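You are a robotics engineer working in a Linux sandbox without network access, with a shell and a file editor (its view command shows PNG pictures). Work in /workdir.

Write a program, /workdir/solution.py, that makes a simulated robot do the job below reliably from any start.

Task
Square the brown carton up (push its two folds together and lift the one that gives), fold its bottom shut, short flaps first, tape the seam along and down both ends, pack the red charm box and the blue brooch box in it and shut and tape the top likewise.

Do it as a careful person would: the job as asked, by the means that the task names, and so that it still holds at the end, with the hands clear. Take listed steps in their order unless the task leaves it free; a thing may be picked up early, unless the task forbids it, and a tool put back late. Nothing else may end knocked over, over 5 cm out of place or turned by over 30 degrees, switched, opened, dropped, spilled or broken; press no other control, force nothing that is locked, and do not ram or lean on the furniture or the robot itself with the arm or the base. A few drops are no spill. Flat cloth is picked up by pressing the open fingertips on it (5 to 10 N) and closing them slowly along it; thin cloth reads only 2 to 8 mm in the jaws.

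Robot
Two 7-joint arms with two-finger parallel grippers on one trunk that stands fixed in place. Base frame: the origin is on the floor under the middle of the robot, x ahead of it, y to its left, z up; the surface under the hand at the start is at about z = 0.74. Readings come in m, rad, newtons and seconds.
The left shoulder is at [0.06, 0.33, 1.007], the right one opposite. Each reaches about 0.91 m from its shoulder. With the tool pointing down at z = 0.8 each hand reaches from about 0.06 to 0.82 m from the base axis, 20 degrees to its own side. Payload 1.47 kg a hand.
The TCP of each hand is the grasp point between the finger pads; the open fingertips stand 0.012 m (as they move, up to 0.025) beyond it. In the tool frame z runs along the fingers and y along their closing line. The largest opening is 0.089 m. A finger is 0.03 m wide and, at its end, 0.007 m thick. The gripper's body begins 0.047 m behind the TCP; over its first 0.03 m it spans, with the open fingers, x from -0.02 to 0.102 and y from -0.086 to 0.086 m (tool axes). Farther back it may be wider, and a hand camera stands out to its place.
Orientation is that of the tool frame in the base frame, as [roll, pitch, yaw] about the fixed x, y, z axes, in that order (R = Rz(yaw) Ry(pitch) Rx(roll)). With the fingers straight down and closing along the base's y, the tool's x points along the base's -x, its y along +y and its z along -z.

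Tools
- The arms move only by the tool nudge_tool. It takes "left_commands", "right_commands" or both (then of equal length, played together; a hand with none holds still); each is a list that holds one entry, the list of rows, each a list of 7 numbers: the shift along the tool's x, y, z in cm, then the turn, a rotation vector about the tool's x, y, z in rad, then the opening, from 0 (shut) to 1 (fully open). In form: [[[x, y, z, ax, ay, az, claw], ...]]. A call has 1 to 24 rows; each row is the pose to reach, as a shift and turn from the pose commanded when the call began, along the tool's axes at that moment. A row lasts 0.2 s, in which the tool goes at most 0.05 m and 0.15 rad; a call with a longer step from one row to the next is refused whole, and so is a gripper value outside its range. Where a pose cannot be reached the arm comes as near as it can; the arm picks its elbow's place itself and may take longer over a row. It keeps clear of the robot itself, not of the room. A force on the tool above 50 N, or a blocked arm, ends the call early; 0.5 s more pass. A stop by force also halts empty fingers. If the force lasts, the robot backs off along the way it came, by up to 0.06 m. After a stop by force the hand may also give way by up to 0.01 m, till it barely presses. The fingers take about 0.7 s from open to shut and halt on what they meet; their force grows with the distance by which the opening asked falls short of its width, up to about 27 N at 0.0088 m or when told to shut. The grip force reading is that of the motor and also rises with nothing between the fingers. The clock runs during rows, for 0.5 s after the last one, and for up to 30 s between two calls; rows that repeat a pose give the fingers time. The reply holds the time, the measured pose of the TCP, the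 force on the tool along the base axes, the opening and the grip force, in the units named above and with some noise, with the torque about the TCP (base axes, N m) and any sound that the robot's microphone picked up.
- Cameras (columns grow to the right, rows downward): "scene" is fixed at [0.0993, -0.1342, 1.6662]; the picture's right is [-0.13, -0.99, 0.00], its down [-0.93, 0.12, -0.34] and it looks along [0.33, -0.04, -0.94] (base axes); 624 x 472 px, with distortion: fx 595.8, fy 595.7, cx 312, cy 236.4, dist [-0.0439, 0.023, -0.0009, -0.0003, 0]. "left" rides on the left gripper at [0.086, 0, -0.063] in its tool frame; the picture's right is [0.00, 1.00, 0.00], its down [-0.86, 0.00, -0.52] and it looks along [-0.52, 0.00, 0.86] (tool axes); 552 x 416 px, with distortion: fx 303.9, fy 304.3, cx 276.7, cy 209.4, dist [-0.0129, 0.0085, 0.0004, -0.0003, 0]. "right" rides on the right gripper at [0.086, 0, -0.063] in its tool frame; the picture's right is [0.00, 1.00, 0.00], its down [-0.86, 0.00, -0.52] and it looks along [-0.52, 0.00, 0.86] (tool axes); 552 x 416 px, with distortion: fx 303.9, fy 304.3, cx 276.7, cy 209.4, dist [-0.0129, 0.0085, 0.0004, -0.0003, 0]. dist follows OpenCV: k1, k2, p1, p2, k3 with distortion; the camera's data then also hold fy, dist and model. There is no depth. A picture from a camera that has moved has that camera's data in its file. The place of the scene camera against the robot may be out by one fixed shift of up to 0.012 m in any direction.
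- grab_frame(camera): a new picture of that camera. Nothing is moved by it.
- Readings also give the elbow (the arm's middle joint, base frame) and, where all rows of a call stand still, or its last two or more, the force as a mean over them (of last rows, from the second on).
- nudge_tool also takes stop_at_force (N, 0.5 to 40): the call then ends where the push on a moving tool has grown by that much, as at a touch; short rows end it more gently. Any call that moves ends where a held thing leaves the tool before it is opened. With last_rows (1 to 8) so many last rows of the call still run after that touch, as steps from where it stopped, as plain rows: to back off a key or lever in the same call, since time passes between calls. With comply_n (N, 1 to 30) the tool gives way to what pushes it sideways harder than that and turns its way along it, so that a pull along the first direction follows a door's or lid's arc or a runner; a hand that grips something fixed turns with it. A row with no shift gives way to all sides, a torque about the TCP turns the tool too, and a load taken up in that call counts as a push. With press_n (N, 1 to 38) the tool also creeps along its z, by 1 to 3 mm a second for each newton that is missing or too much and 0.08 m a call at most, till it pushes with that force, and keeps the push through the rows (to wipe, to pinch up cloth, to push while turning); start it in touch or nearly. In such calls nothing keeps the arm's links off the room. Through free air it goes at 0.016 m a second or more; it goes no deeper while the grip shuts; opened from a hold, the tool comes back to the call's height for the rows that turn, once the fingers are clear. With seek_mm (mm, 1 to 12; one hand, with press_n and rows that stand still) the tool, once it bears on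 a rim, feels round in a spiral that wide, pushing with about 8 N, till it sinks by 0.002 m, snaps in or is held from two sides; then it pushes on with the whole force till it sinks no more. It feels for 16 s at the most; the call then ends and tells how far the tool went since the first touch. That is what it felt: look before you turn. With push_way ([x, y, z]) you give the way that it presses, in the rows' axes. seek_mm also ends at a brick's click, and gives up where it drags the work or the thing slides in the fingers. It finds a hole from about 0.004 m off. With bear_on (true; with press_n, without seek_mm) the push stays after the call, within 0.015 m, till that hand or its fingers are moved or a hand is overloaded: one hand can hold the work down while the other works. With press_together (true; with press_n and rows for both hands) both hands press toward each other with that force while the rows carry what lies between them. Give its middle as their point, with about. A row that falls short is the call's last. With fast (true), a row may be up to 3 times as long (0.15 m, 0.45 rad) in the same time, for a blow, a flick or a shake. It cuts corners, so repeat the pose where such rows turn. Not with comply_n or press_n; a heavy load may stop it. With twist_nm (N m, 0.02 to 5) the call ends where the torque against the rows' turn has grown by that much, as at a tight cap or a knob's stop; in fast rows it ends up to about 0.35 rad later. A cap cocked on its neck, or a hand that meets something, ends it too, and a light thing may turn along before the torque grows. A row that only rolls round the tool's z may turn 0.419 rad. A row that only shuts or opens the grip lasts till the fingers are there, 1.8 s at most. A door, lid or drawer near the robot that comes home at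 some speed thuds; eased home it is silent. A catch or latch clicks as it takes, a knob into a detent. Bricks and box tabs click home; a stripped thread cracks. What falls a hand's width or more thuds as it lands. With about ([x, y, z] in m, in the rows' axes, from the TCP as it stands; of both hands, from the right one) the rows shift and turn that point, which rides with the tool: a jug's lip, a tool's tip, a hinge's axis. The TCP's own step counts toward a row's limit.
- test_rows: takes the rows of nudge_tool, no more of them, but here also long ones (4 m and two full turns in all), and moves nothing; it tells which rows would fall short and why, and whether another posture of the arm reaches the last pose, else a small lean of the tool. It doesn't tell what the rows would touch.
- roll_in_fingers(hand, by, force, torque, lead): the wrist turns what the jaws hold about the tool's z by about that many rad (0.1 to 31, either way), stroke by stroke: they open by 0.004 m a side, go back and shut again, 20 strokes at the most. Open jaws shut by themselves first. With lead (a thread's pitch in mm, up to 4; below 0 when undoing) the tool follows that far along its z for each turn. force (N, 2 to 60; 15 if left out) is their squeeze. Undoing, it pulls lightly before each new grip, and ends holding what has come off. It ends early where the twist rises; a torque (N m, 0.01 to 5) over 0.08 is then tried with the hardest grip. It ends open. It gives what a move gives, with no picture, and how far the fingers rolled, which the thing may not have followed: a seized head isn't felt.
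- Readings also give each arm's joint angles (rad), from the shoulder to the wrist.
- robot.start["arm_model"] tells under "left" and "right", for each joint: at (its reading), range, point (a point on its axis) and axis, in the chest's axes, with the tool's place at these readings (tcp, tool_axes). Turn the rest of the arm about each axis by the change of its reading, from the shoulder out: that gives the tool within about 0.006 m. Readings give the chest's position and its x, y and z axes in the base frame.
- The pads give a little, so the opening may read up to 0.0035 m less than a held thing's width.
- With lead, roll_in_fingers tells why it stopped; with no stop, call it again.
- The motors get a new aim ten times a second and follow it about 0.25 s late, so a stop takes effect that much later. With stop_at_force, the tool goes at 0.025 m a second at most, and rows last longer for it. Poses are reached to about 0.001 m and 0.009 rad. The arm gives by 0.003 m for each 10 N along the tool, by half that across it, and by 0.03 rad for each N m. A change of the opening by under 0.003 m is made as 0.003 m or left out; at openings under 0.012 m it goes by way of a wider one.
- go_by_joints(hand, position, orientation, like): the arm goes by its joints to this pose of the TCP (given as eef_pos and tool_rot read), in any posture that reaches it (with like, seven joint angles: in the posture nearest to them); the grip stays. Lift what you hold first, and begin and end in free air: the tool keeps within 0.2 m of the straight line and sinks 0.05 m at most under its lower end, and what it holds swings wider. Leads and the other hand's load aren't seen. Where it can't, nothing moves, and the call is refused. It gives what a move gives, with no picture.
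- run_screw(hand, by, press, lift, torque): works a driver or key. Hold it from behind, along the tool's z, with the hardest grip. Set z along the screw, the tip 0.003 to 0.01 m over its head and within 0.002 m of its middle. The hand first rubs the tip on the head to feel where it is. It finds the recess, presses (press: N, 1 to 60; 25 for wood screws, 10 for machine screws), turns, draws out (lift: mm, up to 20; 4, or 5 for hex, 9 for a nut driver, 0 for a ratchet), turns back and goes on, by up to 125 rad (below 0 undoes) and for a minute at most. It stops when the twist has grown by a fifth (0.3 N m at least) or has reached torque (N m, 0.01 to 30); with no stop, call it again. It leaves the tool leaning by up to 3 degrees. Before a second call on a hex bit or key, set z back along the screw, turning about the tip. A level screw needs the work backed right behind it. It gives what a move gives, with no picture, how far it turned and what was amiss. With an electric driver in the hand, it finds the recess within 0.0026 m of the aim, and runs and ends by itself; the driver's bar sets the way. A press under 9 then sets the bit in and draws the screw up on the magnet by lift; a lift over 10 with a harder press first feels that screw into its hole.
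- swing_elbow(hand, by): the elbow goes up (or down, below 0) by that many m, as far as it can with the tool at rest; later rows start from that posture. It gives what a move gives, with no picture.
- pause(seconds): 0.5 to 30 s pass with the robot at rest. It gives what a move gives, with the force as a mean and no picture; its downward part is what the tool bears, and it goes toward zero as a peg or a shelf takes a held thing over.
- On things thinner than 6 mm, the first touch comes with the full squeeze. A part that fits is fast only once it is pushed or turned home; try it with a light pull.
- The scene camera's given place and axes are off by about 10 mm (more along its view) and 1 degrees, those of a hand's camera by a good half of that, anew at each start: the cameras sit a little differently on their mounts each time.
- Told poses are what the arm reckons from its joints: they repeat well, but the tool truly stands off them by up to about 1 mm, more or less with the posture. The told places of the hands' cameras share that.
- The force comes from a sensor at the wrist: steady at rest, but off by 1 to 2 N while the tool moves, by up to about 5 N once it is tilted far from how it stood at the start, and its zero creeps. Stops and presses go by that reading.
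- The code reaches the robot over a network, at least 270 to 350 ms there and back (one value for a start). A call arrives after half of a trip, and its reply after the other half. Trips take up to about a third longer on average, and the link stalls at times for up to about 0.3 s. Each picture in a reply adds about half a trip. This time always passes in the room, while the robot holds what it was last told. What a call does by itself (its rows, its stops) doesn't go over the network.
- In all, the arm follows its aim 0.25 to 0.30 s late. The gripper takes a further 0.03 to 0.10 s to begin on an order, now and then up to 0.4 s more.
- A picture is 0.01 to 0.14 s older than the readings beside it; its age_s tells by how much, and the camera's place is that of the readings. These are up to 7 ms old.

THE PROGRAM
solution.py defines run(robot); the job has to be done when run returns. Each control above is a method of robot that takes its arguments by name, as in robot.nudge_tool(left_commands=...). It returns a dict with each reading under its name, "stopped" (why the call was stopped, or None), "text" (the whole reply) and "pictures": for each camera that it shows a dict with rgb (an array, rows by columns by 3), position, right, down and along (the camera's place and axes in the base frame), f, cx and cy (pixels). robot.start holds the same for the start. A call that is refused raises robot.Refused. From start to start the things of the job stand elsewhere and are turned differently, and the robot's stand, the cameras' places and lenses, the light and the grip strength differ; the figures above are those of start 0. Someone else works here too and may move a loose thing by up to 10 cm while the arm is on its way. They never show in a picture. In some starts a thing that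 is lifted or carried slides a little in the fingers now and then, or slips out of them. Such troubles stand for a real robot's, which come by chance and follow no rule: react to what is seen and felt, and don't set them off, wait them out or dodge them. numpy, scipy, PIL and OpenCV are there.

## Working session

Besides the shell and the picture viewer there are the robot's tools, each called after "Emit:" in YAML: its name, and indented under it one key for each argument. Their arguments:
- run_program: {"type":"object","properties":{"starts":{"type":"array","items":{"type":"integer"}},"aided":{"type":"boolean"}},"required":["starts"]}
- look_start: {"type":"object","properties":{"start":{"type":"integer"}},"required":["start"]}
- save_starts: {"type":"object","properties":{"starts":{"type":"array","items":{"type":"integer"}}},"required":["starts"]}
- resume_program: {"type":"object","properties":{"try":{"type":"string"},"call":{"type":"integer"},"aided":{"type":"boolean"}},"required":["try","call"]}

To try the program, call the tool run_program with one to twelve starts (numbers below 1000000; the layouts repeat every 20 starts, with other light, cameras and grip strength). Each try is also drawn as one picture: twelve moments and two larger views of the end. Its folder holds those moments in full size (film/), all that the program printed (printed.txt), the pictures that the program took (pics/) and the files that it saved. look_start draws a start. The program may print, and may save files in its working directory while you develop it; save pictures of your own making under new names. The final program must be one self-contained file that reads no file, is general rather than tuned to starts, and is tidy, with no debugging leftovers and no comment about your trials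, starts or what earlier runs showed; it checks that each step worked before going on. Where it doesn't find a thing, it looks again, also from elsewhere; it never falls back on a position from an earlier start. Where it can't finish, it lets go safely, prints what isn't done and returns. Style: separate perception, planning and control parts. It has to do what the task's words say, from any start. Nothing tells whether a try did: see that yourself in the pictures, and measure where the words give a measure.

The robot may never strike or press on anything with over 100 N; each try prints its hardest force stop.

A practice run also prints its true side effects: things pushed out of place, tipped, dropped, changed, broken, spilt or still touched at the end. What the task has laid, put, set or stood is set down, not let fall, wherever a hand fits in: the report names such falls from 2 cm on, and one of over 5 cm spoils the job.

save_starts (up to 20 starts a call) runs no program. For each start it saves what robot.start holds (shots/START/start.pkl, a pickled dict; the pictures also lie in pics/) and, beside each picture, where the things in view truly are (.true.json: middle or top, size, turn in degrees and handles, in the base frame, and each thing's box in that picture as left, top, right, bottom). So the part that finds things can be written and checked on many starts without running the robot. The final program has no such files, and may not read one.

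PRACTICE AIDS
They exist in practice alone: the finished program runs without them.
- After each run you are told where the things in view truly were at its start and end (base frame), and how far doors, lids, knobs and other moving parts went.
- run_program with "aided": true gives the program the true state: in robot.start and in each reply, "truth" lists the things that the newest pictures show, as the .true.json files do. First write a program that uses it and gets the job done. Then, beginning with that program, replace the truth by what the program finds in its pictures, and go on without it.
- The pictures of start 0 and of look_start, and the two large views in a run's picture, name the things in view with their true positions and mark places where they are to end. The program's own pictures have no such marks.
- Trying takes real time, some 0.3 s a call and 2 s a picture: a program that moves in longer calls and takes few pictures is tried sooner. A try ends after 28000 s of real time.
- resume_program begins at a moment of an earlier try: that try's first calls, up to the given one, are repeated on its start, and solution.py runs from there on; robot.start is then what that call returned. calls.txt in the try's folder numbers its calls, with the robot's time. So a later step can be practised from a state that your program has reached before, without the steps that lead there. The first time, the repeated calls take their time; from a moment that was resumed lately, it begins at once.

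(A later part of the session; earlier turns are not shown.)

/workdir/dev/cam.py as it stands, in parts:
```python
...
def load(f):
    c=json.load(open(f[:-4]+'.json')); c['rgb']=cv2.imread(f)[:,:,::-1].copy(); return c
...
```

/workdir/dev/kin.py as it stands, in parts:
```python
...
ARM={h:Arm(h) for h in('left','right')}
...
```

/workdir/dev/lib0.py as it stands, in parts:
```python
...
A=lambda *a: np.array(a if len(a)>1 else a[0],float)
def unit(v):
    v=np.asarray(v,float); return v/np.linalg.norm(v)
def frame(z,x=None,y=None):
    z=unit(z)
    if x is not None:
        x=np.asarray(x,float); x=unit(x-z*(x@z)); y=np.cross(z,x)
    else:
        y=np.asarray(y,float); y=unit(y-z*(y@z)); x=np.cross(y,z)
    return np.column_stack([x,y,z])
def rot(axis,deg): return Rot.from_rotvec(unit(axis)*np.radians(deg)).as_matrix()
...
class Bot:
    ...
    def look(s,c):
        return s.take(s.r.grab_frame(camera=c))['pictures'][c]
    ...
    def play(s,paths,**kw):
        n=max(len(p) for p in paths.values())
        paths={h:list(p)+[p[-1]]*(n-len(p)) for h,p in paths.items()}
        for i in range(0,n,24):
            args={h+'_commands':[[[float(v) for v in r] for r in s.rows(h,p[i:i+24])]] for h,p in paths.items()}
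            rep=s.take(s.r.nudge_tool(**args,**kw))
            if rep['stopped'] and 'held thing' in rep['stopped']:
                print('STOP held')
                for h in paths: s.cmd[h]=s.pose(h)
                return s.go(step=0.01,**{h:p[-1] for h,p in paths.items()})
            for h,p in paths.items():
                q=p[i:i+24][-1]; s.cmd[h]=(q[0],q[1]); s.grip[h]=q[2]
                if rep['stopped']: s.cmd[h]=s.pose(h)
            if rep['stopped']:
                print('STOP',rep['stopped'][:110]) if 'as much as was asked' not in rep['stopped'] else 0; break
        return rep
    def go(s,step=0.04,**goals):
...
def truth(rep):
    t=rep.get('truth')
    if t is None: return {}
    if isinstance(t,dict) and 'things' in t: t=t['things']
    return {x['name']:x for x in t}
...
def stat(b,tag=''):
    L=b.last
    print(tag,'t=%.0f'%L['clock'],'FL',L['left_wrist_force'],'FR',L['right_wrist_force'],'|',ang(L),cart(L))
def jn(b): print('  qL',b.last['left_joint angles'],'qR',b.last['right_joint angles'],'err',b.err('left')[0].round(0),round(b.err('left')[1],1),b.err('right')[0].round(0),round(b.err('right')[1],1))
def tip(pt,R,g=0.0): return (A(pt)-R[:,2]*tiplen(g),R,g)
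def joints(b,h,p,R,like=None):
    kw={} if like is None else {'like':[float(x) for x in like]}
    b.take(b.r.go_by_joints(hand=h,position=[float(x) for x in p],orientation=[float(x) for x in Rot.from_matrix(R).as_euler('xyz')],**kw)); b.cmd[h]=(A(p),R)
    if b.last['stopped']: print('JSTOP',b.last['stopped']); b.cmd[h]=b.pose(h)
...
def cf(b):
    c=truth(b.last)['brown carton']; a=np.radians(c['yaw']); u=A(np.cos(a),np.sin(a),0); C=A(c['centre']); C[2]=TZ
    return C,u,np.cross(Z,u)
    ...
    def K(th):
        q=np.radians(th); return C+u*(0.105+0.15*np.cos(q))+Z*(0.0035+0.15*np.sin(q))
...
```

Emit:
run_program:
  starts: [6]
  aided: true

```text
start 6: the program ran to its end; ended at 48 s after 27 calls; force stops 0; side effects: none; picture: runs/013_start6/film.png
truly, at the start (base frame, m): brown carton middle [0.494, -0.018, 0.742], turned -98.0 degrees; red charm box middle [0.604, 0.224, 0.755], turned 6.0 degrees; brown carton inside top [0.45, -0.012, 0.818], turned -98.0 degrees; blue brooch box middle [0.35, 0.183, 0.757], turned -128.0 degrees; brown carton back wall middle [0.474, -0.167, 0.751], turned to 178.0 degrees (shut 90.0, open 0.0); brown carton back bottom flap middle [0.386, -0.155, 0.751], turned to 0.0 degrees (shut 90.0, open 0.0); brown carton back top flap middle [0.562, -0.178, 0.751], turned to 0.0 degrees (shut 90.0, open 0.0); brown carton front bottom flap middle [0.406, -0.006, 0.742], turned to 0.0 degrees (shut 90.0, open 0.0); brown carton left wall middle [0.498, 0.012, 0.748], turned to 2.0 degrees (shut 90.0, open 0.0); brown carton left bottom flap middle [0.414, 0.023, 0.748], turned to 0.0 degrees (shut 90.0, open 0.0); brown carton front top flap middle [0.582, -0.03, 0.742], turned to 0.0 degrees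 (shut 90.0, open 0.0); red tape gun middle [0.499, -0.37, 0.769], turned 9.0 degrees; brown carton left top flap middle [0.582, 0.0, 0.748], turned to 0.0 degrees (shut 90.0, open 0.0); carton leaflet middle [0.784, -0.069, 0.873], turned -86.0 degrees
truly, at the end (base frame, m): brown carton middle [0.496, -0.022, 0.742], turned -98.0 degrees; red charm box middle [0.604, 0.224, 0.755], turned 6.0 degrees; brown carton inside top [0.451, -0.016, 0.818], turned -98.0 degrees; blue brooch box middle [0.35, 0.183, 0.757], turned -128.0 degrees; brown carton right wall middle [0.48, -0.135, 0.818], turned to 84.2 degrees (shut 90.0, open 0.0); brown carton back wall middle [0.494, -0.036, 0.895], turned to 95.8 degrees (shut 90.0, open 0.0); brown carton right bottom flap middle [0.396, -0.123, 0.818], turned to -0.0 degrees (shut 90.0, open 0.0); brown carton right top flap middle [0.564, -0.146, 0.818], turned to -0.0 degrees (shut 90.0, open 0.0); brown carton left wall middle [0.509, 0.077, 0.819], turned to 84.2 degrees (shut 90.0, open 0.0); brown carton back bottom flap middle [0.406, -0.024, 0.895], turned to 0.0 degrees (shut 90.0, open 0.0); brown carton back top flap middle [0.582, -0.048, 0.895], turned to 0.0 degrees (shut 90.0, open 0.0); brown carton left bottom flap middle [0.425, 0.088, 0.819], turned to 0.0 degrees (shut 90.0, open 0.0); brown carton left top flap middle [0.593, 0.066, 0.819], turned to 0.0 degrees (shut 90.0, open 0.0); red tape gun middle [0.499, -0.37, 0.769], turned 9.0 degrees; brown carton front bottom flap middle [0.408, -0.01, 0.742], turned to 0.0 degrees (shut 90.0, open 0.0); brown carton front top flap middle [0.584, -0.034, 0.742], turned to 0.0 degrees (shut 90.0, open 0.0)
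truly, parts that move: brown carton back wall turns from 90 (shut) to 0 (open) degrees: 178 at the start, 45 to 178 on the way, 95.8 at the end; brown carton back bottom flap turns from 90 (shut) to 0 (open) degrees: 0 at the start, 0 to 0 on the way, 0 at the end; brown carton back top flap turns from 90 (shut) to 0 (open) degrees: 0 at the start, 0 to 0 on the way, 0 at the end; brown carton front bottom flap turns from 90 (shut) to 0 (open) degrees: 0 at the start, 0 to 0 on the way, 0 at the end; brown carton left wall turns from 90 (shut) to 0 (open) degrees: 2 at the start, 2 to 135 on the way, 84.2 at the end; brown carton left bottom flap turns from 90 (shut) to 0 (open) degrees: 0 at the start, 0 to 0 on the way, 0 at the end; brown carton front top flap turns from 90 (shut) to 0 (open) degrees: 0 at the start, 0 to 0 on the way, 0 at the end; brown carton left top flap turns from 90 (shut) to 0 (open) degrees: 0 at the start, 0 to 0 on the way, 0 at the end
2 t=12 FL [-0.3, 3.4, 1.4] FR [-0.7, -4.5, 0.6] | lw=2 ([0.494, -0.019, 0.742], -98.0, 0)
8 t=14 FL [0.5, 13.7, 4.6] FR [-2.3, -15.3, 0.7] | lw=7 ([0.495, -0.018, 0.742], -98.0, 0)
12 t=16 FL [0.7, 18.9, 5.6] FR [-3.9, -21.7, 2.0] | lw=10 ([0.496, -0.018, 0.742], -98.0, 0)
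20 t=18 FL [1.4, 16.3, 4.8] FR [-2.8, -18.6, 2.7] | lw=17 ([0.496, -0.018, 0.742], -98.0, 0)
30 t=19 FL [3.0, 10.7, 4.5] FR [-2.5, -14.4, 3.8] | lw=26 ([0.497, -0.017, 0.742], -98.0, 0)
45 t=21 FL [2.6, 10.5, 6.1] FR [-3.3, -16.8, 9.6] | lw=40 ([0.498, -0.014, 0.742], -97.0, 0)
60 t=22 FL [0.7, 7.5, 7.7] FR [0.6, -5.6, 2.7] | lw=64 ([0.498, -0.016, 0.742], -98.0, 0)
75 t=24 FL [2.0, 2.0, 2.5] FR [0.0, -4.0, 1.1] | lw=76 ([0.496, -0.019, 0.742], -98.0, 0)
90 t=26 FL [-0.1, 2.3, 7.2] FR [0.1, -8.0, 2.2] | lw=88 ([0.496, -0.019, 0.742], -98.0, 0)
cap t=27 FL [-0.2, 3.1, 7.1] FR [-1.9, -8.4, 5.4] | lw=88 ([0.496, -0.019, 0.742], -98.0, 0)
leftoff t=30 FL [0.4, -0.1, -0.3] FR [0.2, -3.0, 3.6] | lw=86 ([0.496, -0.01, 0.742], -98.0, 0)
105 t=32 FL [0.6, 0.0, -0.1] FR [-1.4, -2.7, 7.7] | lw=96 ([0.498, -0.001, 0.742], -98.0, 0)
120 t=34 FL [0.2, -0.3, -0.5] FR [-1.0, 1.4, 12.9] | lw=112 ([0.498, -0.001, 0.742], -98.0, 0)
130 t=36 FL [0.4, -0.4, -0.4] FR [0.5, 0.8, 4.6] | lw=129 ([0.495, -0.015, 0.742], -98.0, 0)
STOP held
136 t=39 FL [0.3, 0.0, -0.3] FR [-1.8, -1.3, 5.2] | lw=135 ([0.496, -0.018, 0.742], -98.0, 0)
120 t=41 FL [0.3, 0.0, -0.4] FR [-0.4, -0.7, 1.8] | lw=121 ([0.495, -0.021, 0.742], -98.0, 0)
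105 t=43 FL [0.3, 0.1, -0.2] FR [-0.5, -0.8, 2.8] | lw=107 ([0.495, -0.021, 0.742], -98.0, 0)
88 t=45 FL [0.5, -0.1, 0.0] FR [-0.3, -1.7, 4.2] | lw=91 ([0.496, -0.022, 0.742], -98.0, 0)
rel t=48 FL [0.0, 0.2, -0.3] FR [0.5, -1.4, 0.8] | lw=84 rw=84 ([0.496, -0.022, 0.742], -98.0, 0)
```

```bash
cd /workdir && python3 dev/kin.py && python3 - <<'EOF'
import sys; sys.path.insert(0,'dev')
from kin import *
print(ARM['left'].lim, ARM['right'].lim)
import json,glob
for n in range(20):
    T={}
    for f in glob.glob(f'shots/{n}/pics/*.true.json'):
        d=json.load(open(f)); d=d['things'] if isinstance(d,dict) else d
        for t in d: T[t['name']]=t
    print(n,*['%s(%.2f,%.2f,%d)'%(k.split()[-2 if 'box' in k else -1][:4],*T[k]['centre'][:2],T[k]['yaw']) if k in T else '-' for k in ('brown carton','red charm box','blue brooch box','red tape gun','carton leaflet')])
EOF
```

```text
left
[-0.041  0.33   1.889]
[[-1.  0.  0.]
 [-0. -1.  0.]
 [ 0.  0.  1.]]
[[ 0.06   0.33   1.007]
 [ 0.06   0.33   1.007]
 [ 0.06   0.33   1.3  ]
 [ 0.113  0.33   1.3  ]
 [ 0.035  0.33   1.642]
 [ 0.035  0.33   1.642]
 [-0.041  0.33   1.739]]
[[ 0.  0. -1.]
 [-0.  1.  0.]
 [-0. -0. -1.]
 [-0.  1.  0.]
 [ 0.  0. -1.]
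 [-0.  1.  0.]
 [-0. -0. -1.]]
right
[-0.041 -0.33   1.889]
[[-1.  0.  0.]
 [-0. -1. -0.]
 [ 0. -0.  1.]]
[[ 0.06  -0.33   1.007]
 [ 0.06  -0.33   1.007]
 [ 0.06  -0.33   1.3  ]
 [ 0.112 -0.33   1.3  ]
 [ 0.035 -0.33   1.643]
 [ 0.035 -0.33   1.643]
 [-0.041 -0.33   1.74 ]]
[[ 0.  0.  1.]
 [-0.  1.  0.]
 [ 0.  0.  1.]
 [-0.  1. -0.]
 [ 0. -0.  1.]
 [ 0.  1. -0.]
 [ 0. -0.  1.]]
[[-3.05433  3.05433]
 [-2.02458  2.05949]
 [-3.05433  3.05433]
 [-0.05236  3.15905]
 [-3.05433  3.05433]
 [-1.65806  3.10669]
 [-3.05433  3.05433]] [[-3.05433  3.05433]
 [-2.02458  2.05949]
 [-3.05433  3.05433]
 [-0.05236  3.15905]
 [-3.05433  3.05433]
 [-1.65806  3.10669]
 [-3.05433  3.05433]]
0 cart(0.41,-0.21,-109) char(0.51,0.01,173) broo(0.34,-0.00,3) gun(0.39,-0.55,1) leaf(0.67,-0.22,-88)
1 cart(0.57,-0.11,-91) char(0.64,0.12,106) broo(0.49,0.10,-98) gun(0.66,-0.50,12) -
2 cart(0.36,-0.12,-71) char(0.61,0.04,85) broo(0.48,0.07,-131) gun(0.39,-0.50,-1) leaf(0.71,-0.24,-94)
3 cart(0.55,-0.13,-96) char(0.62,0.00,-94) broo(0.61,0.13,67) gun(0.54,-0.49,-1) -
4 cart(0.49,-0.07,13) char(0.66,0.21,-99) broo(0.51,0.16,-141) gun(0.59,-0.35,9) leaf(0.86,-0.05,-84)
5 cart(0.52,0.03,-59) char(0.63,0.24,77) broo(0.43,0.20,-111) gun(0.56,-0.37,6) -
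6 cart(0.49,-0.02,-98) char(0.60,0.22,6) broo(0.35,0.18,-128) gun(0.50,-0.37,9) leaf(0.78,-0.07,-86)
7 cart(0.53,-0.11,-94) char(0.53,0.14,62) broo(0.40,0.09,12) - -
8 cart(0.47,-0.01,-120) char(0.63,0.19,-105) broo(0.43,0.22,-57) gun(0.45,-0.38,4) leaf(0.75,-0.14,-90)
9 cart(0.44,-0.10,-100) char(0.48,0.11,-163) broo(0.37,0.11,60) gun(0.50,-0.47,12) leaf(0.76,-0.15,-83)
10 cart(0.57,-0.15,-86) char(0.61,0.10,-118) broo(0.48,0.11,-8) gun(0.56,-0.47,6) leaf(0.82,-0.10,-91)
11 cart(0.49,0.01,-84) char(0.57,0.20,-132) broo(0.42,0.25,-45) gun(0.57,-0.35,11) leaf(0.84,-0.03,-84)
12 cart(0.52,-0.13,-114) char(0.55,0.11,18) broo(0.37,0.04,8) gun(0.45,-0.47,-1) leaf(0.76,-0.23,-97)
13 cart(0.46,-0.12,-80) char(0.56,0.12,121) broo(0.36,0.10,169) gun(0.47,-0.46,3) leaf(0.75,-0.10,-88)
14 cart(0.51,-0.01,-107) char(0.60,0.22,-121) broo(0.45,0.22,80) gun(0.53,-0.35,7) leaf(0.81,-0.02,-90)
15 cart(0.45,-0.18,-95) char(0.65,0.04,-127) broo(0.41,0.05,0) gun(0.46,-0.55,4) leaf(0.76,-0.27,-91)
16 cart(0.48,-0.13,-79) char(0.57,0.12,-103) broo(0.41,0.07,-149) gun(0.53,-0.45,5) -
17 cart(0.42,-0.04,-88) char(0.58,0.20,-24) broo(0.42,0.14,123) gun(0.50,-0.40,0) leaf(0.80,-0.07,-93)
18 cart(0.56,-0.09,-97) char(0.70,0.07,66) broo(0.56,0.10,-14) gun(0.55,-0.46,-2) -
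19 cart(0.44,-0.21,-83) char(0.50,0.00,86) broo(0.38,0.03,56) gun(0.45,-0.53,-1) leaf(0.77,-0.27,-98)
```

View /workdir/runs/013_start6/film.png

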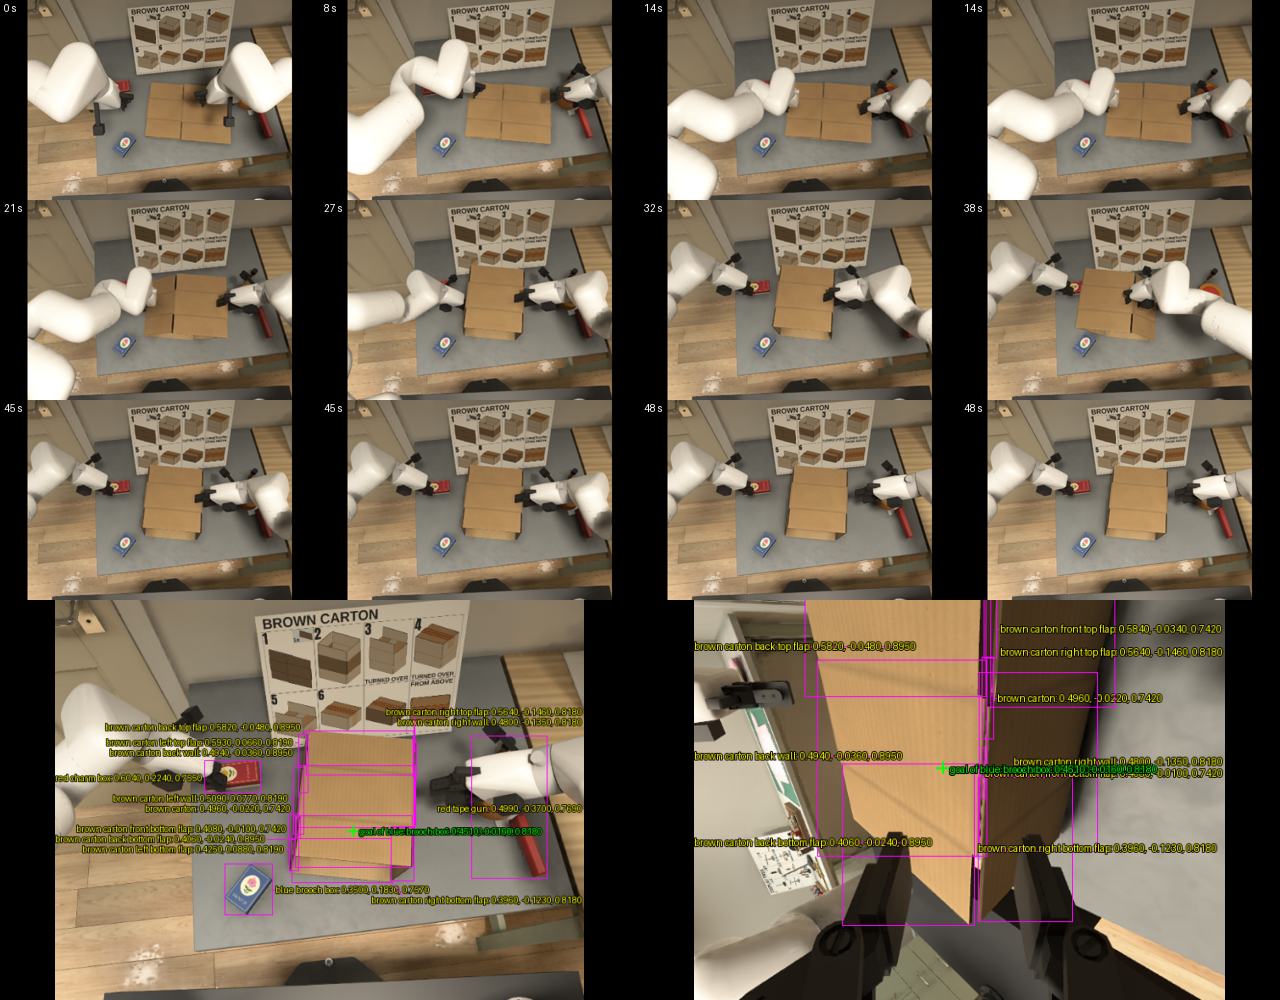

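```bash
cd /workdir && cat > dev/bk.py <<'EOF'
class Kin:
    "Batched kinematics of one arm from robot.start['arm_model']."
    REST=np.array([0,0,0,2.0,0,1.0,0])
    def __init__(s,m,o=(0,0,1.007)):
        s.at=np.array(m['at'],float); s.P=np.array(m['point'])+o; W=np.array(m['axis'],float); s.W=W/np.linalg.norm(W,axis=1)[:,None]
        s.tcp=np.array(m['tcp'])+o; s.R=Rot.from_matrix(np.array(m['tool_axes']).T).as_matrix(); s.lim=np.array(m['range'],float)
        s.K=np.array([[[0,-a[2],a[1]],[a[2],0,-a[0]],[-a[1],a[0],0]] for a in s.W]); s.K2=s.K@s.K
    def fk(s,q):
        q=np.atleast_2d(q); n=len(q); R=np.tile(np.eye(3),(n,1,1)); t=np.zeros((n,3)); P=np.zeros((n,7,3)); W=np.zeros((n,7,3)); d=q-s.at
        for i in range(7):
            P[:,i]=R@s.P[i]+t; W[:,i]=R@s.W[i]
            R=R@(np.eye(3)+np.sin(d[:,i])[:,None,None]*s.K[i]+(1-np.cos(d[:,i]))[:,None,None]*s.K2[i]); t=P[:,i]-R@s.P[i]
        return R@s.tcp+t,R@s.R,P,W
    def ik(s,p,R,q,it=25,pull=0.0):
        q=np.array(np.atleast_2d(q),float)
        for k in range(it+1):
            t,Rc,P,W=s.fk(q); e=np.c_[p-t,0.3*Rot.from_matrix(R@Rc.transpose(0,2,1)).as_rotvec()]
            if k==it or (not pull and np.abs(e).max()<3e-4): break
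            J=np.concatenate([np.cross(W,t[:,None]-P),0.3*W],2).transpose(0,2,1); Jt=J.transpose(0,2,1)
            Ji=Jt@np.linalg.inv(J@Jt+1e-4*np.eye(6)); d=(Ji@e[:,:,None])[:,:,0]
            if pull and k<it-5: d+=((np.eye(7)-Ji@J)@(pull*(s.REST-q))[:,:,None])[:,:,0]
            q=np.clip(q+d*np.minimum(1,0.4/(np.abs(d).max(1)+1e-9))[:,None],s.lim[:,0]+0.05,s.lim[:,1]-0.05)
        return q,np.linalg.norm(e,axis=1)
    def track(s,path,n=24,seed=0,q0=None):
        rng=np.random.default_rng(seed)
        q=s.REST+rng.normal(size=(n,7))*[0.8,0.4,0.8,0.3,1.0,0.5,1.5] if q0 is None else np.atleast_2d(q0)
        q,e=s.ik(path[0][0],path[0][1],q,40,0.05 if q0 is None else 0); Q=[q]
        for p in path[1:]:
            q,e2=s.ik(p[0],p[1],q,12); e=np.maximum(e,e2); Q.append(q)
        Q=np.array(Q).transpose(1,0,2); m=np.minimum(Q-s.lim[:,0],s.lim[:,1]-Q).min((1,2))
        cost=100*e+np.abs((Q-s.REST)*[0.5,0.7,0.7,0.3,0.5,0.3,0.3]).max(1).sum(1)*0.3+3*np.maximum(0,0.5-m)+0.5*np.abs(np.diff(Q,axis=1)).max((1,2),initial=0)
        i=np.argmin(cost); return Q[i],e[i],m[i],cost[i]
EOF
cat > /tmp/t1.py <<'EOF'
exec(open('/workdir/dev/lib0.py').read()); exec(open('/workdir/dev/bk.py').read())
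M=pickle.load(open('/workdir/shots/0/start.pkl','rb'))['arm_model']; KN={h:Kin(M[h]) for h in M if h in('left','right')}
def grasp(c,u,v,h,al,cam,sgn=1,g=0.6):
    n=u if h=='left' else -u; m=unit(-Z+sgn*v); a=np.radians(al); z=n*np.cos(a)+m*np.sin(a); R=frame(z,x=cam*n)
    pt=c-n*0.1085-R[:,0]*cam*0.015
    return tip(pt,R,g)
for c0,c1 in (((0.5,-0.02),(0.40,-0.15)),((0.42,-0.2),(0.38,-0.2))):
  for al,cam in((35,1),(35,-1),(50,-1)):
    for h in('left','right'):
        u=A(0,-1,0); v=A(1,0,0); c=A(*c0,0.8185); p,R,g=grasp(c,u,v,h,al,cam); path=[]
        for t in np.linspace(0,1,8):
            Rr=rot(u,-90*t); path.append((A(*(A(c0)*(1-t)+A(c1)*t),0.8185+0.07*t)+Rr@(p-c),Rr@R))
        Q,e,m,cost=KN[h].track(path); print(c0,al,cam,h,'e %.3f m %.2f c %.2f'%(e,m,cost),Q[0].round(1),Q[-1].round(1))
print(rot(u,-90)@v)
EOF
time python3 /tmp/t1.py
```

```text
(0.5, -0.02) 35 1 left e 0.000 m 0.44 c 1.44 [-0.4  0.8  0.3  2.4 -1.2 -0.9 -1. ] [ 0.1  0.8  0.2  1.7 -2.1 -1.2  1.6]
(0.5, -0.02) 35 1 right e 0.000 m 0.55 c 1.54 [ 1.8 -1.3 -2.1  2.6 -0.7 -0.2 -1.9] [ 1.6 -1.  -1.8  2.2 -0.   1.4 -1.1]
(0.5, -0.02) 35 -1 left e 0.000 m 0.68 c 0.82 [ 0.2  0.3 -0.1  2.5  2.   1.  -0.5] [0.3 0.3 0.1 2.2 1.2 1.3 1.6]
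(0.5, -0.02) 35 -1 right e 0.000 m 0.66 c 0.82 [-0.   0.3  0.1  2.5  1.9  1.  -0.5] [-0.2  0.3 -0.1  2.1  0.7  1.7  1.3]
(0.5, -0.02) 50 -1 left e 0.000 m 0.64 c 1.03 [ 0.4  0.2 -0.   2.5  2.3  0.6 -0.6] [0.4 0.4 0.  2.  0.9 1.4 1.8]
(0.5, -0.02) 50 -1 right e 0.000 m 0.59 c 0.93 [ 0.1  0.1  0.1  2.6  2.2  0.7 -0.6] [-0.1  0.3 -0.1  2.   0.5  1.7  1.4]
(0.42, -0.2) 35 1 left e 0.000 m 0.51 c 1.31 [ 0.4  0.7  0.2  2.5 -0.5 -1.1 -1. ] [ 0.2  0.8  0.3  1.7 -2.1 -1.1  1.6]
(0.42, -0.2) 35 1 right e 0.000 m 0.50 c 1.48 [-2.2  1.5  1.2  2.7 -0.7  0.6 -2.2] [-1.7  1.   1.3  2.1 -0.1  1.5 -1.1]
(0.42, -0.2) 35 -1 left e 0.000 m 0.58 c 1.21 [-0.3  1.1  1.   2.6 -0.2 -0.9  1.3] [-0.7  1.   1.4  2.3  0.3  0.6  2.2]
(0.42, -0.2) 35 -1 right e 0.000 m 0.57 c 0.76 [-0.6  0.2 -0.   2.6  1.3  1.2 -0.5] [-0.4  0.3 -0.1  2.1  0.6  1.7  1.3]
(0.42, -0.2) 50 -1 left e 0.000 m 0.59 c 1.18 [ 0.   0.8  0.9  2.6  0.3 -1.   1.5] [-0.4  0.7  1.1  2.   0.5  0.9  2.2]
(0.42, -0.2) 50 -1 right e 0.000 m 0.38 c 1.20 [-0.4 -0.  -0.1  2.8  1.5  1.  -0.5] [-0.4  0.3  0.   2.   0.4  1.7  1.4]
[ 0.  0. -1.]
real	0m1.792s
user	0m1.795s
sys	0m0.099s
```

```bash
cd /workdir && cat dev/bk.py >> dev/lib0.py && cat >> dev/lib0.py <<'EOF'
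M_=pickle.load(open('/workdir/shots/0/start.pkl','rb'))['arm_model'] if 0 else None
def kins(robot):
    return {h:Kin(robot.start['arm_model'][h]) for h in('left','right')}
def enter(b,h,path):
    Q,e,m,c=b.K[h].track(path); print(h,'plan e %.3f m %.2f c %.2f'%(e,m,c),Q[0].round(1),Q[-1].round(1)); joints(b,h,path[0][0],path[0][1],Q[0])
def touch(p0,N,R,g=0.0):
    return tip(p0+N*(0.015*abs(R[:,0]@N)+(0.007+0.0444*g)*abs(R[:,1]@N)),R,g)
def up(P,d): return (P[0]+A(d),P[1],P[2])
def quarter(b,c,u,c1,u1,sgn=1,lift=0.03):
    v=np.cross(Z,u); G=0.6; H={}
    for h,n in(('left',u),('right',-u)):
        m=unit(-Z+sgn*v); a=np.radians(45); R=frame(n*np.cos(a)+m*np.sin(a),x=-n); H[h]=(touch(c-n*0.1085,-n,R,G),n)
    dy=np.degrees(np.arctan2(np.cross(u,u1)@Z,u@u1)); top=max(0.74+0.15+0.01,c1[2]+0.02)
    def at(h,t,z,sq):
        (p,R,g),n=H[h]; Rr=rot(Z,dy*t)@rot(u,-90*sgn*t); cc=c*(1-t)+c1*t; cc[2]=z
        return (cc+Rr@(p+n*sq-c),Rr@R,g)
    for h in H: enter(b,h,[at(h,0,c[2]+0.12,-0.03),at(h,0,c[2],0)]+[at(h,t,top,0) for t in np.linspace(0,1,6)])
    b.go(**{h:at(h,0,c[2],-0.02) for h in H}); b.go(step=0.01,**{h:at(h,0,c[2],0.004) for h in H}); stat(b,'pinch')
    b.go(step=0.02,**{h:at(h,0,top,0.004) for h in H}); stat(b,'up')
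    b.play({h:[at(h,t,top,0.004) for t in np.linspace(0,1,15)[1:]] for h in H}); b.look('scene'); stat(b,'turned'); jn(b)
    b.go(step=0.01,**{h:at(h,1,c1[2],0.004) for h in H}); stat(b,'down')
    b.go(step=0.01,**{h:at(h,1,c1[2],-0.025) for h in H}); b.go(**{h:at(h,1,c1[2]+0.16,-0.05) for h in H}); b.look('scene'); stat(b,'free')
def flap(hinge,n,ang,r,R):
    a=np.radians(ang); e=Z*np.cos(a)+n*np.sin(a); N=Z*np.sin(a)-n*np.cos(a)
    return touch(hinge+e*r+N*0.0035,N,R)
def tl(d,t): 
    t=np.radians(t); return -Z*np.cos(t)+unit(d)*np.sin(t)
def showall(b):
    for n,t in truth(b.last).items():
        if 'carton' in n and 'leaf' not in n: print('  ',n[13:],t.get('centre',t.get('top')),t.get('now',t.get('yaw')),t.get('tilt',''))
EOF
python3 - <<'EOF'
import pickle,pprint
M=pickle.load(open('/workdir/shots/0/start.pkl','rb'))['arm_model']
open('/workdir/dev/am.py','w').write('AM='+repr({h:M[h] for h in('left','right')})+'\n')
EOF
cat > dev/e13.py <<'EOF'
def run(robot):
    b=Bot(robot); b.K={h:Kin(AM[h]) for h in AM}; b.look('scene')
    C,u,v=cf(b); c=C+Z*0.0783+u*0.0075
    c1=A(0.40,-0.15,TZ+0.127); u1=A(0,-1,0); v1=A(1,0,0)
    quarter(b,c,u,c1,u1); showall(b)
    F={}
    for h,n in(('left',u1),('right',-u1)):
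        F[h]=(c1-n*0.105+Z*0.0464,n,frame(tl(n,22),x=-n))
    P=lambda h,a,r=0.055: flap(F[h][0],F[h][1],a,r,F[h][2])
    for h in F: enter(b,h,[up(P(h,-15),Z*0.06),P(h,0),P(h,90),P(h,135)])
    b.go(**{h:P(h,-15) for h in F})
    for a0,a1 in((-15,30),(30,60),(60,90),(90,120),(120,135),(135,100),(100,70)):
        b.play({h:[P(h,a) for a in np.linspace(a0,a1,6)[1:]] for h in F}); stat(b,a1)
    b.go(**{h:up(P(h,70),Z*0.12-F[h][1]*0.08) for h in F}); b.look('scene'); stat(b,'short'); showall(b)
EOF
cat dev/lib0.py dev/am.py dev/e13.py > solution.py
```

```text
(no output)
```

Emit:
resume_program:
  try: "013_start6"
  call: 27
  aided: true

```text
start 6: the program ran to its end; ended at 89 s after 24 calls; force stops 0; side effects: none; picture: runs/014_start6/film.png
truly, at the start (base frame, m): brown carton middle [0.494, -0.018, 0.742], turned -98.0 degrees; red charm box middle [0.604, 0.224, 0.755], turned 6.0 degrees; brown carton inside top [0.45, -0.012, 0.818], turned -98.0 degrees; blue brooch box middle [0.35, 0.183, 0.757], turned -128.0 degrees; brown carton back wall middle [0.474, -0.167, 0.751], turned to 178.0 degrees (shut 90.0, open 0.0); brown carton back bottom flap middle [0.386, -0.155, 0.751], turned to 0.0 degrees (shut 90.0, open 0.0); brown carton back top flap middle [0.562, -0.178, 0.751], turned to 0.0 degrees (shut 90.0, open 0.0); brown carton front bottom flap middle [0.406, -0.006, 0.742], turned to 0.0 degrees (shut 90.0, open 0.0); brown carton left wall middle [0.498, 0.012, 0.748], turned to 2.0 degrees (shut 90.0, open 0.0); brown carton left bottom flap middle [0.414, 0.023, 0.748], turned to 0.0 degrees (shut 90.0, open 0.0); brown carton front top flap middle [0.582, -0.03, 0.742], turned to 0.0 degrees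 (shut 90.0, open 0.0); red tape gun middle [0.499, -0.37, 0.769], turned 9.0 degrees; brown carton left top flap middle [0.582, 0.0, 0.748], turned to 0.0 degrees (shut 90.0, open 0.0); carton leaflet middle [0.784, -0.069, 0.873], turned -86.0 degrees
truly, at the end (base frame, m): brown carton middle [0.324, -0.15, 0.866], turned -90.0 degrees; red charm box middle [0.604, 0.224, 0.755], turned 6.0 degrees; brown carton inside top [0.401, -0.15, 0.911], turned -90.0 degrees; blue brooch box middle [0.35, 0.183, 0.757], turned -128.0 degrees; brown carton right bottom flap middle [0.402, -0.223, 0.928], turned to 67.5 degrees (shut 90.0, open 0.0); brown carton left bottom flap middle [0.4, -0.08, 0.928], turned to 68.0 degrees (shut 90.0, open 0.0); brown carton back bottom flap middle [0.478, -0.153, 0.955], turned to 0.0 degrees (shut 90.0, open 0.0); brown carton front bottom flap middle [0.324, -0.15, 0.955], turned to 0.0 degrees (shut 90.0, open 0.0); brown carton right wall middle [0.401, -0.258, 0.866], turned to 88.7 degrees (shut 90.0, open 0.0); brown carton left wall middle [0.401, -0.045, 0.866], turned to 88.7 degrees (shut 90.0, open 0.0); brown carton back wall middle [0.478, -0.153, 0.866], turned to 91.3 degrees (shut 90.0, open 0.0); brown carton right top flap middle [0.401, -0.258, 0.782], turned to -0.0 degrees (shut 90.0, open 0.0); brown carton left top flap middle [0.401, -0.045, 0.782], turned to 0.0 degrees (shut 90.0, open 0.0); red tape gun middle [0.499, -0.37, 0.769], turned 9.0 degrees; brown carton back top flap middle [0.478, -0.153, 0.778], turned to 0.1 degrees (shut 90.0, open 0.0); brown carton front top flap middle [0.325, -0.15, 0.778], turned to 0.8 degrees (shut 90.0, open 0.0)
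truly, parts that move: brown carton back wall turns from 90 (shut) to 0 (open) degrees: 178 at the start, 45 to 178 on the way, 91.3 at the end; brown carton back bottom flap turns from 90 (shut) to 0 (open) degrees: 0 at the start, 0 to 0 on the way, 0 at the end; brown carton back top flap turns from 90 (shut) to 0 (open) degrees: 0 at the start, 0 to 0.5 on the way, 0.1 at the end; brown carton front bottom flap turns from 90 (shut) to 0 (open) degrees: 0 at the start, 0 to 0 on the way, 0 at the end; brown carton left wall turns from 90 (shut) to 0 (open) degrees: 2 at the start, 2 to 135 on the way, 88.7 at the end; brown carton left bottom flap turns from 90 (shut) to 0 (open) degrees: 0 at the start, 0 to 129.7 on the way, 68 at the end; brown carton front top flap turns from 90 (shut) to 0 (open) degrees: 0 at the start, 0 to 0.8 on the way, 0.8 at the end; brown carton left top flap turns from 90 (shut) to 0 (open) degrees: 0 at the start, 0 to 0 on the way, 0 at the end
 qL [0.288, 0.342, 0.093, 2.009, 1.009, 1.342, 1.752] qR [-0.129, 0.316, -0.164, 2.004, 0.611, 1.745, 1.407] err [ 2.  4. -1.] 0.2 [ 2. -4.  0.] 0.3
down t=64 FL [0.5, 8.7, -0.4] FR [-0.5, -9.0, 2.0] | lw=90 rw=90 ([0.325, -0.15, 0.867], -90.0, 90)
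free t=68 FL [-0.1, 0.2, -0.1] FR [-0.5, -0.7, 2.0] | lw=90 rw=90 ([0.324, -0.15, 0.866], -90.0, 90)
    [0.324, -0.15, 0.866] -90.0 90
   inside [0.4, -0.149, 0.911] -90.0 
   left bottom flap [0.4, -0.043, 0.951] 0.0 
   right bottom flap [0.401, -0.257, 0.951] -0.0 
   left wall [0.4, -0.043, 0.866] 89.5 
   right wall [0.401, -0.257, 0.866] 89.5 
   back bottom flap [0.477, -0.15, 0.955] 0.0 
   front bottom flap [0.324, -0.15, 0.955] 0.0 
   back wall [0.477, -0.15, 0.866] 90.5 
   left top flap [0.4, -0.043, 0.782] 0.0 
   right top flap [0.401, -0.257, 0.782] -0.0 
   back top flap [0.477, -0.15, 0.778] 0.2 
   front top flap [0.324, -0.15, 0.778] 0.0 
left plan e 0.000 m 0.91 c 0.61 [ 0.4 -0.2  0.2  2.1  0.4  1.   2. ] [0.5 0.1 0.3 2.2 0.4 0.6 2.1]
right plan e 0.000 m 0.57 c 0.52 [-0.  -0.5 -0.1  2.3  0.3  1.4  1.4] [ 0.1 -0.3  0.1  2.6  0.5  0.9  1.4]
30 t=75 FL [0.1, 4.4, 0.3] FR [0.2, -5.1, 0.4] | lbf=28 lw=89 rbf=30 rw=89 ([0.324, -0.15, 0.867], -90.0, 90)
60 t=77 FL [-0.3, 3.4, 1.4] FR [1.1, -3.2, 2.4] | lbf=58 lw=89 rbf=59 rw=89 ([0.325, -0.15, 0.866], -90.0, 90)
90 t=79 FL [0.3, 3.0, 3.8] FR [1.1, -3.7, 4.5] | lbf=85 lw=89 rbf=85 rw=89 ([0.324, -0.151, 0.866], -90.0, 90)
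120 t=81 FL [0.9, 0.6, 3.9] FR [0.0, -1.6, 4.1] | lbf=114 lw=89 rbf=114 rw=89 ([0.324, -0.151, 0.866], -90.0, 90)
135 t=83 FL [0.3, -0.6, 3.4] FR [0.5, -0.3, 4.0] | lbf=130 lw=89 rbf=128 rw=89 ([0.324, -0.151, 0.866], -90.0, 90)
100 t=85 FL [-0.4, -0.9, 1.0] FR [0.6, 0.0, 1.6] | lbf=98 lw=89 rbf=97 rw=89 ([0.324, -0.15, 0.866], -90.0, 90)
70 t=87 FL [0.4, 0.1, -0.2] FR [0.2, -1.0, 0.3] | lbf=68 lw=89 rbf=70 rw=89 ([0.324, -0.15, 0.866], -90.0, 90)
short t=88 FL [0.2, 0.3, -0.1] FR [0.2, -0.7, 0.3] | lbf=68 lw=89 rbf=68 ([0.324, -0.15, 0.866], -90.0, 90)
    [0.324, -0.15, 0.866] -90.0 90
   inside [0.401, -0.15, 0.911] -90.0 
   right bottom flap [0.402, -0.223, 0.928] 67.5 
   left bottom flap [0.4, -0.08, 0.928] 68.0 
   back bottom flap [0.478, -0.153, 0.955] 0.0 
   front bottom flap [0.324, -0.15, 0.955] 0.0 
   left wall [0.401, -0.045, 0.866] 88.7 
   back wall [0.478, -0.153, 0.866] 91.3 
   left top flap [0.401, -0.045, 0.782] 0.0 
   back top flap [0.478, -0.153, 0.778] 0.1 
   front top flap [0.325, -0.15, 0.778] 0.8
```

```bash
cd /workdir && cat > dev/e14.py <<'EOF'
def run(robot):
    b=Bot(robot); b.K={h:Kin(AM[h]) for h in AM}; b.look('scene')
    c1=A(0.401,-0.151,TZ+0.1265); u1=A(0,-1,0); v1=A(1,0,0)
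    F={}
    for h,n in(('left',u1),('right',-u1)):
        F[h]=(c1-n*0.105+Z*0.0464,n,frame(tl(n,12),x=-n))
    P=lambda h,a,r=0.06: flap(F[h][0],F[h][1],a,r,F[h][2])
    b.go(**{h:up(P(h,60),Z*0.04) for h in F})
    for a0,a1 in((60,120),(120,135),(135,145),(145,152),(152,100),(100,70)):
        b.play({h:[P(h,a) for a in np.linspace(a0,a1,6)[1:]] for h in F}); stat(b,a1)
    b.go(**{h:up(P(h,70),Z*0.12-F[h][1]*0.08) for h in F}); b.look('scene'); stat(b,'short')
    for h,n,s in(('left',v1,u1),('right',-v1,-u1)):
        F[h]=(c1-n*0.075+Z*0.0504-s*0.01,n,frame(tl(n+0.8*s,30),x=-n))
    P=lambda h,a,r=0.05: flap(F[h][0],F[h][1],a,r,F[h][2])
    for h in F: enter(b,h,[up(P(h,-15),Z*0.06),P(h,0),P(h,90)])
    b.go(**{h:P(h,-15) for h in F})
    for a0,a1 in((-15,30),(30,60),(60,80),(80,90),(90,95),(95,100),(100,110),(110,60),(60,20)):
        b.play({h:[P(h,a) for a in np.linspace(a0,a1,5)[1:]] for h in F}); stat(b,a1)
        if a1==90: b.look('scene'); jn(b)
    b.go(**{h:up(P(h,20),Z*0.06-F[h][1]*0.03) for h in F}); b.look('scene'); stat(b,'long')
EOF
cat dev/lib0.py dev/am.py dev/e14.py > solution.py; tail -2 runs/014_start6/calls.txt
```

```text
50 88.5 s nudge_tool
51 88.8 s grab_frame
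```

Emit:
resume_program:
  try: "014_start6"
  call: 51
  aided: true

```text
start 6: the program crashed; ended at 91 s after 3 calls; force stops 0; side effects: none; picture: runs/015_start6/film.png
truly, at the start (base frame, m): brown carton middle [0.494, -0.018, 0.742], turned -98.0 degrees; red charm box middle [0.604, 0.224, 0.755], turned 6.0 degrees; brown carton inside top [0.45, -0.012, 0.818], turned -98.0 degrees; blue brooch box middle [0.35, 0.183, 0.757], turned -128.0 degrees; brown carton back wall middle [0.474, -0.167, 0.751], turned to 178.0 degrees (shut 90.0, open 0.0); brown carton back bottom flap middle [0.386, -0.155, 0.751], turned to 0.0 degrees (shut 90.0, open 0.0); brown carton back top flap middle [0.562, -0.178, 0.751], turned to 0.0 degrees (shut 90.0, open 0.0); brown carton front bottom flap middle [0.406, -0.006, 0.742], turned to 0.0 degrees (shut 90.0, open 0.0); brown carton left wall middle [0.498, 0.012, 0.748], turned to 2.0 degrees (shut 90.0, open 0.0); brown carton left bottom flap middle [0.414, 0.023, 0.748], turned to 0.0 degrees (shut 90.0, open 0.0); brown carton front top flap middle [0.582, -0.03, 0.742], turned to 0.0 degrees (shut 90.0, open 0.0); red tape gun middle [0.499, -0.37, 0.769], turned 9.0 degrees; brown carton left top flap middle [0.582, 0.0, 0.748], turned to 0.0 degrees (shut 90.0, open 0.0); carton leaflet middle [0.784, -0.069, 0.873], turned -86.0 degrees
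truly, at the end (base frame, m): brown carton middle [0.324, -0.15, 0.866], turned -90.0 degrees; red charm box middle [0.604, 0.224, 0.755], turned 6.0 degrees; brown carton inside top [0.401, -0.15, 0.911], turned -90.0 degrees; blue brooch box middle [0.35, 0.183, 0.757], turned -128.0 degrees; brown carton left bottom flap middle [0.4, -0.08, 0.928], turned to 68.0 degrees (shut 90.0, open 0.0); brown carton right bottom flap middle [0.402, -0.223, 0.928], turned to 67.5 degrees (shut 90.0, open 0.0); brown carton front bottom flap middle [0.324, -0.15, 0.955], turned to 0.0 degrees (shut 90.0, open 0.0); brown carton back bottom flap middle [0.478, -0.153, 0.955], turned to 0.0 degrees (shut 90.0, open 0.0); brown carton left wall middle [0.401, -0.045, 0.866], turned to 88.7 degrees (shut 90.0, open 0.0); brown carton right wall middle [0.401, -0.258, 0.866], turned to 88.7 degrees (shut 90.0, open 0.0); brown carton back wall middle [0.478, -0.153, 0.866], turned to 91.3 degrees (shut 90.0, open 0.0); brown carton left top flap middle [0.401, -0.045, 0.782], turned to 0.0 degrees (shut 90.0, open 0.0); brown carton right top flap middle [0.401, -0.258, 0.782], turned to -0.0 degrees (shut 90.0, open 0.0); brown carton front top flap middle [0.325, -0.15, 0.778], turned to 0.8 degrees (shut 90.0, open 0.0); brown carton back top flap middle [0.478, -0.153, 0.778], turned to 0.1 degrees (shut 90.0, open 0.0); red tape gun middle [0.499, -0.37, 0.769], turned 9.0 degrees
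truly, parts that move: brown carton back wall turns from 90 (shut) to 0 (open) degrees: 178 at the start, 89.6 to 178 on the way, 91.3 at the end; brown carton back bottom flap turns from 90 (shut) to 0 (open) degrees: 0 at the start, 0 to 0 on the way, 0 at the end; brown carton back top flap turns from 90 (shut) to 0 (open) degrees: 0 at the start, 0 to 0.5 on the way, 0.1 at the end; brown carton front bottom flap turns from 90 (shut) to 0 (open) degrees: 0 at the start, 0 to 0 on the way, 0 at the end; brown carton left wall turns from 90 (shut) to 0 (open) degrees: 2 at the start, 2 to 90.4 on the way, 88.7 at the end; brown carton left bottom flap turns from 90 (shut) to 0 (open) degrees: 0 at the start, 0 to 129.7 on the way, 68 at the end; brown carton front top flap turns from 90 (shut) to 0 (open) degrees: 0 at the start, 0 to 0.8 on the way, 0.8 at the end; brown carton left top flap turns from 90 (shut) to 0 (open) degrees: 0 at the start, 0 to 0 on the way, 0 at the end
Traceback (most recent call last):
  File "solution.py", line 241, in run
    b.play({h:[P(h,a) for a in np.linspace(a0,a1,6)[1:]] for h in F}); stat(b,a1)
    ~~~~~~^^^^^^^^^^^^^^^^^^^^^^^^^^^^^^^^^^^^^^^^^^^^^^^^^^^^^^^^^^^
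  File "solution.py", line 35, in play
    rep=s.take(s.r.nudge_tool(**args,**kw))
               ~~~~~~~~~~~~~~^^^^^^^^^^^^^
Refused: row 1 steps farther than a row can; nothing moved
```

```bash
cd /workdir && python3 - <<'EOF'
s=open('dev/lib0.py').read()
s=s.replace("""        for i in range(0,n,24):
            args=""","""        out={h:[] for h in paths}; prev={h:s.cmd[h] for h in paths}
        for i in range(n):
            D={h:(paths[h][i][0]-prev[h][0],Rot.from_matrix(prev[h][1].T@paths[h][i][1]).as_rotvec()) for h in paths}
            k=max(1,*[int(np.ceil(max(np.linalg.norm(d)/0.048,np.linalg.norm(w)/0.145))) for d,w in D.values()])
            for h,(d,w) in D.items():
                out[h]+=[(prev[h][0]+d*t,prev[h][1]@Rot.from_rotvec(w*t).as_matrix(),paths[h][i][2]) for t in np.arange(1,k+1)/k]; prev[h]=paths[h][i][:2]
        paths=out; n=len(out[h])
        for i in range(0,n,24):
            args=""")
open('dev/lib0.py','w').write(s)
EOF
cat dev/lib0.py dev/am.py dev/e14.py > solution.py
```

```text
(no output)
```

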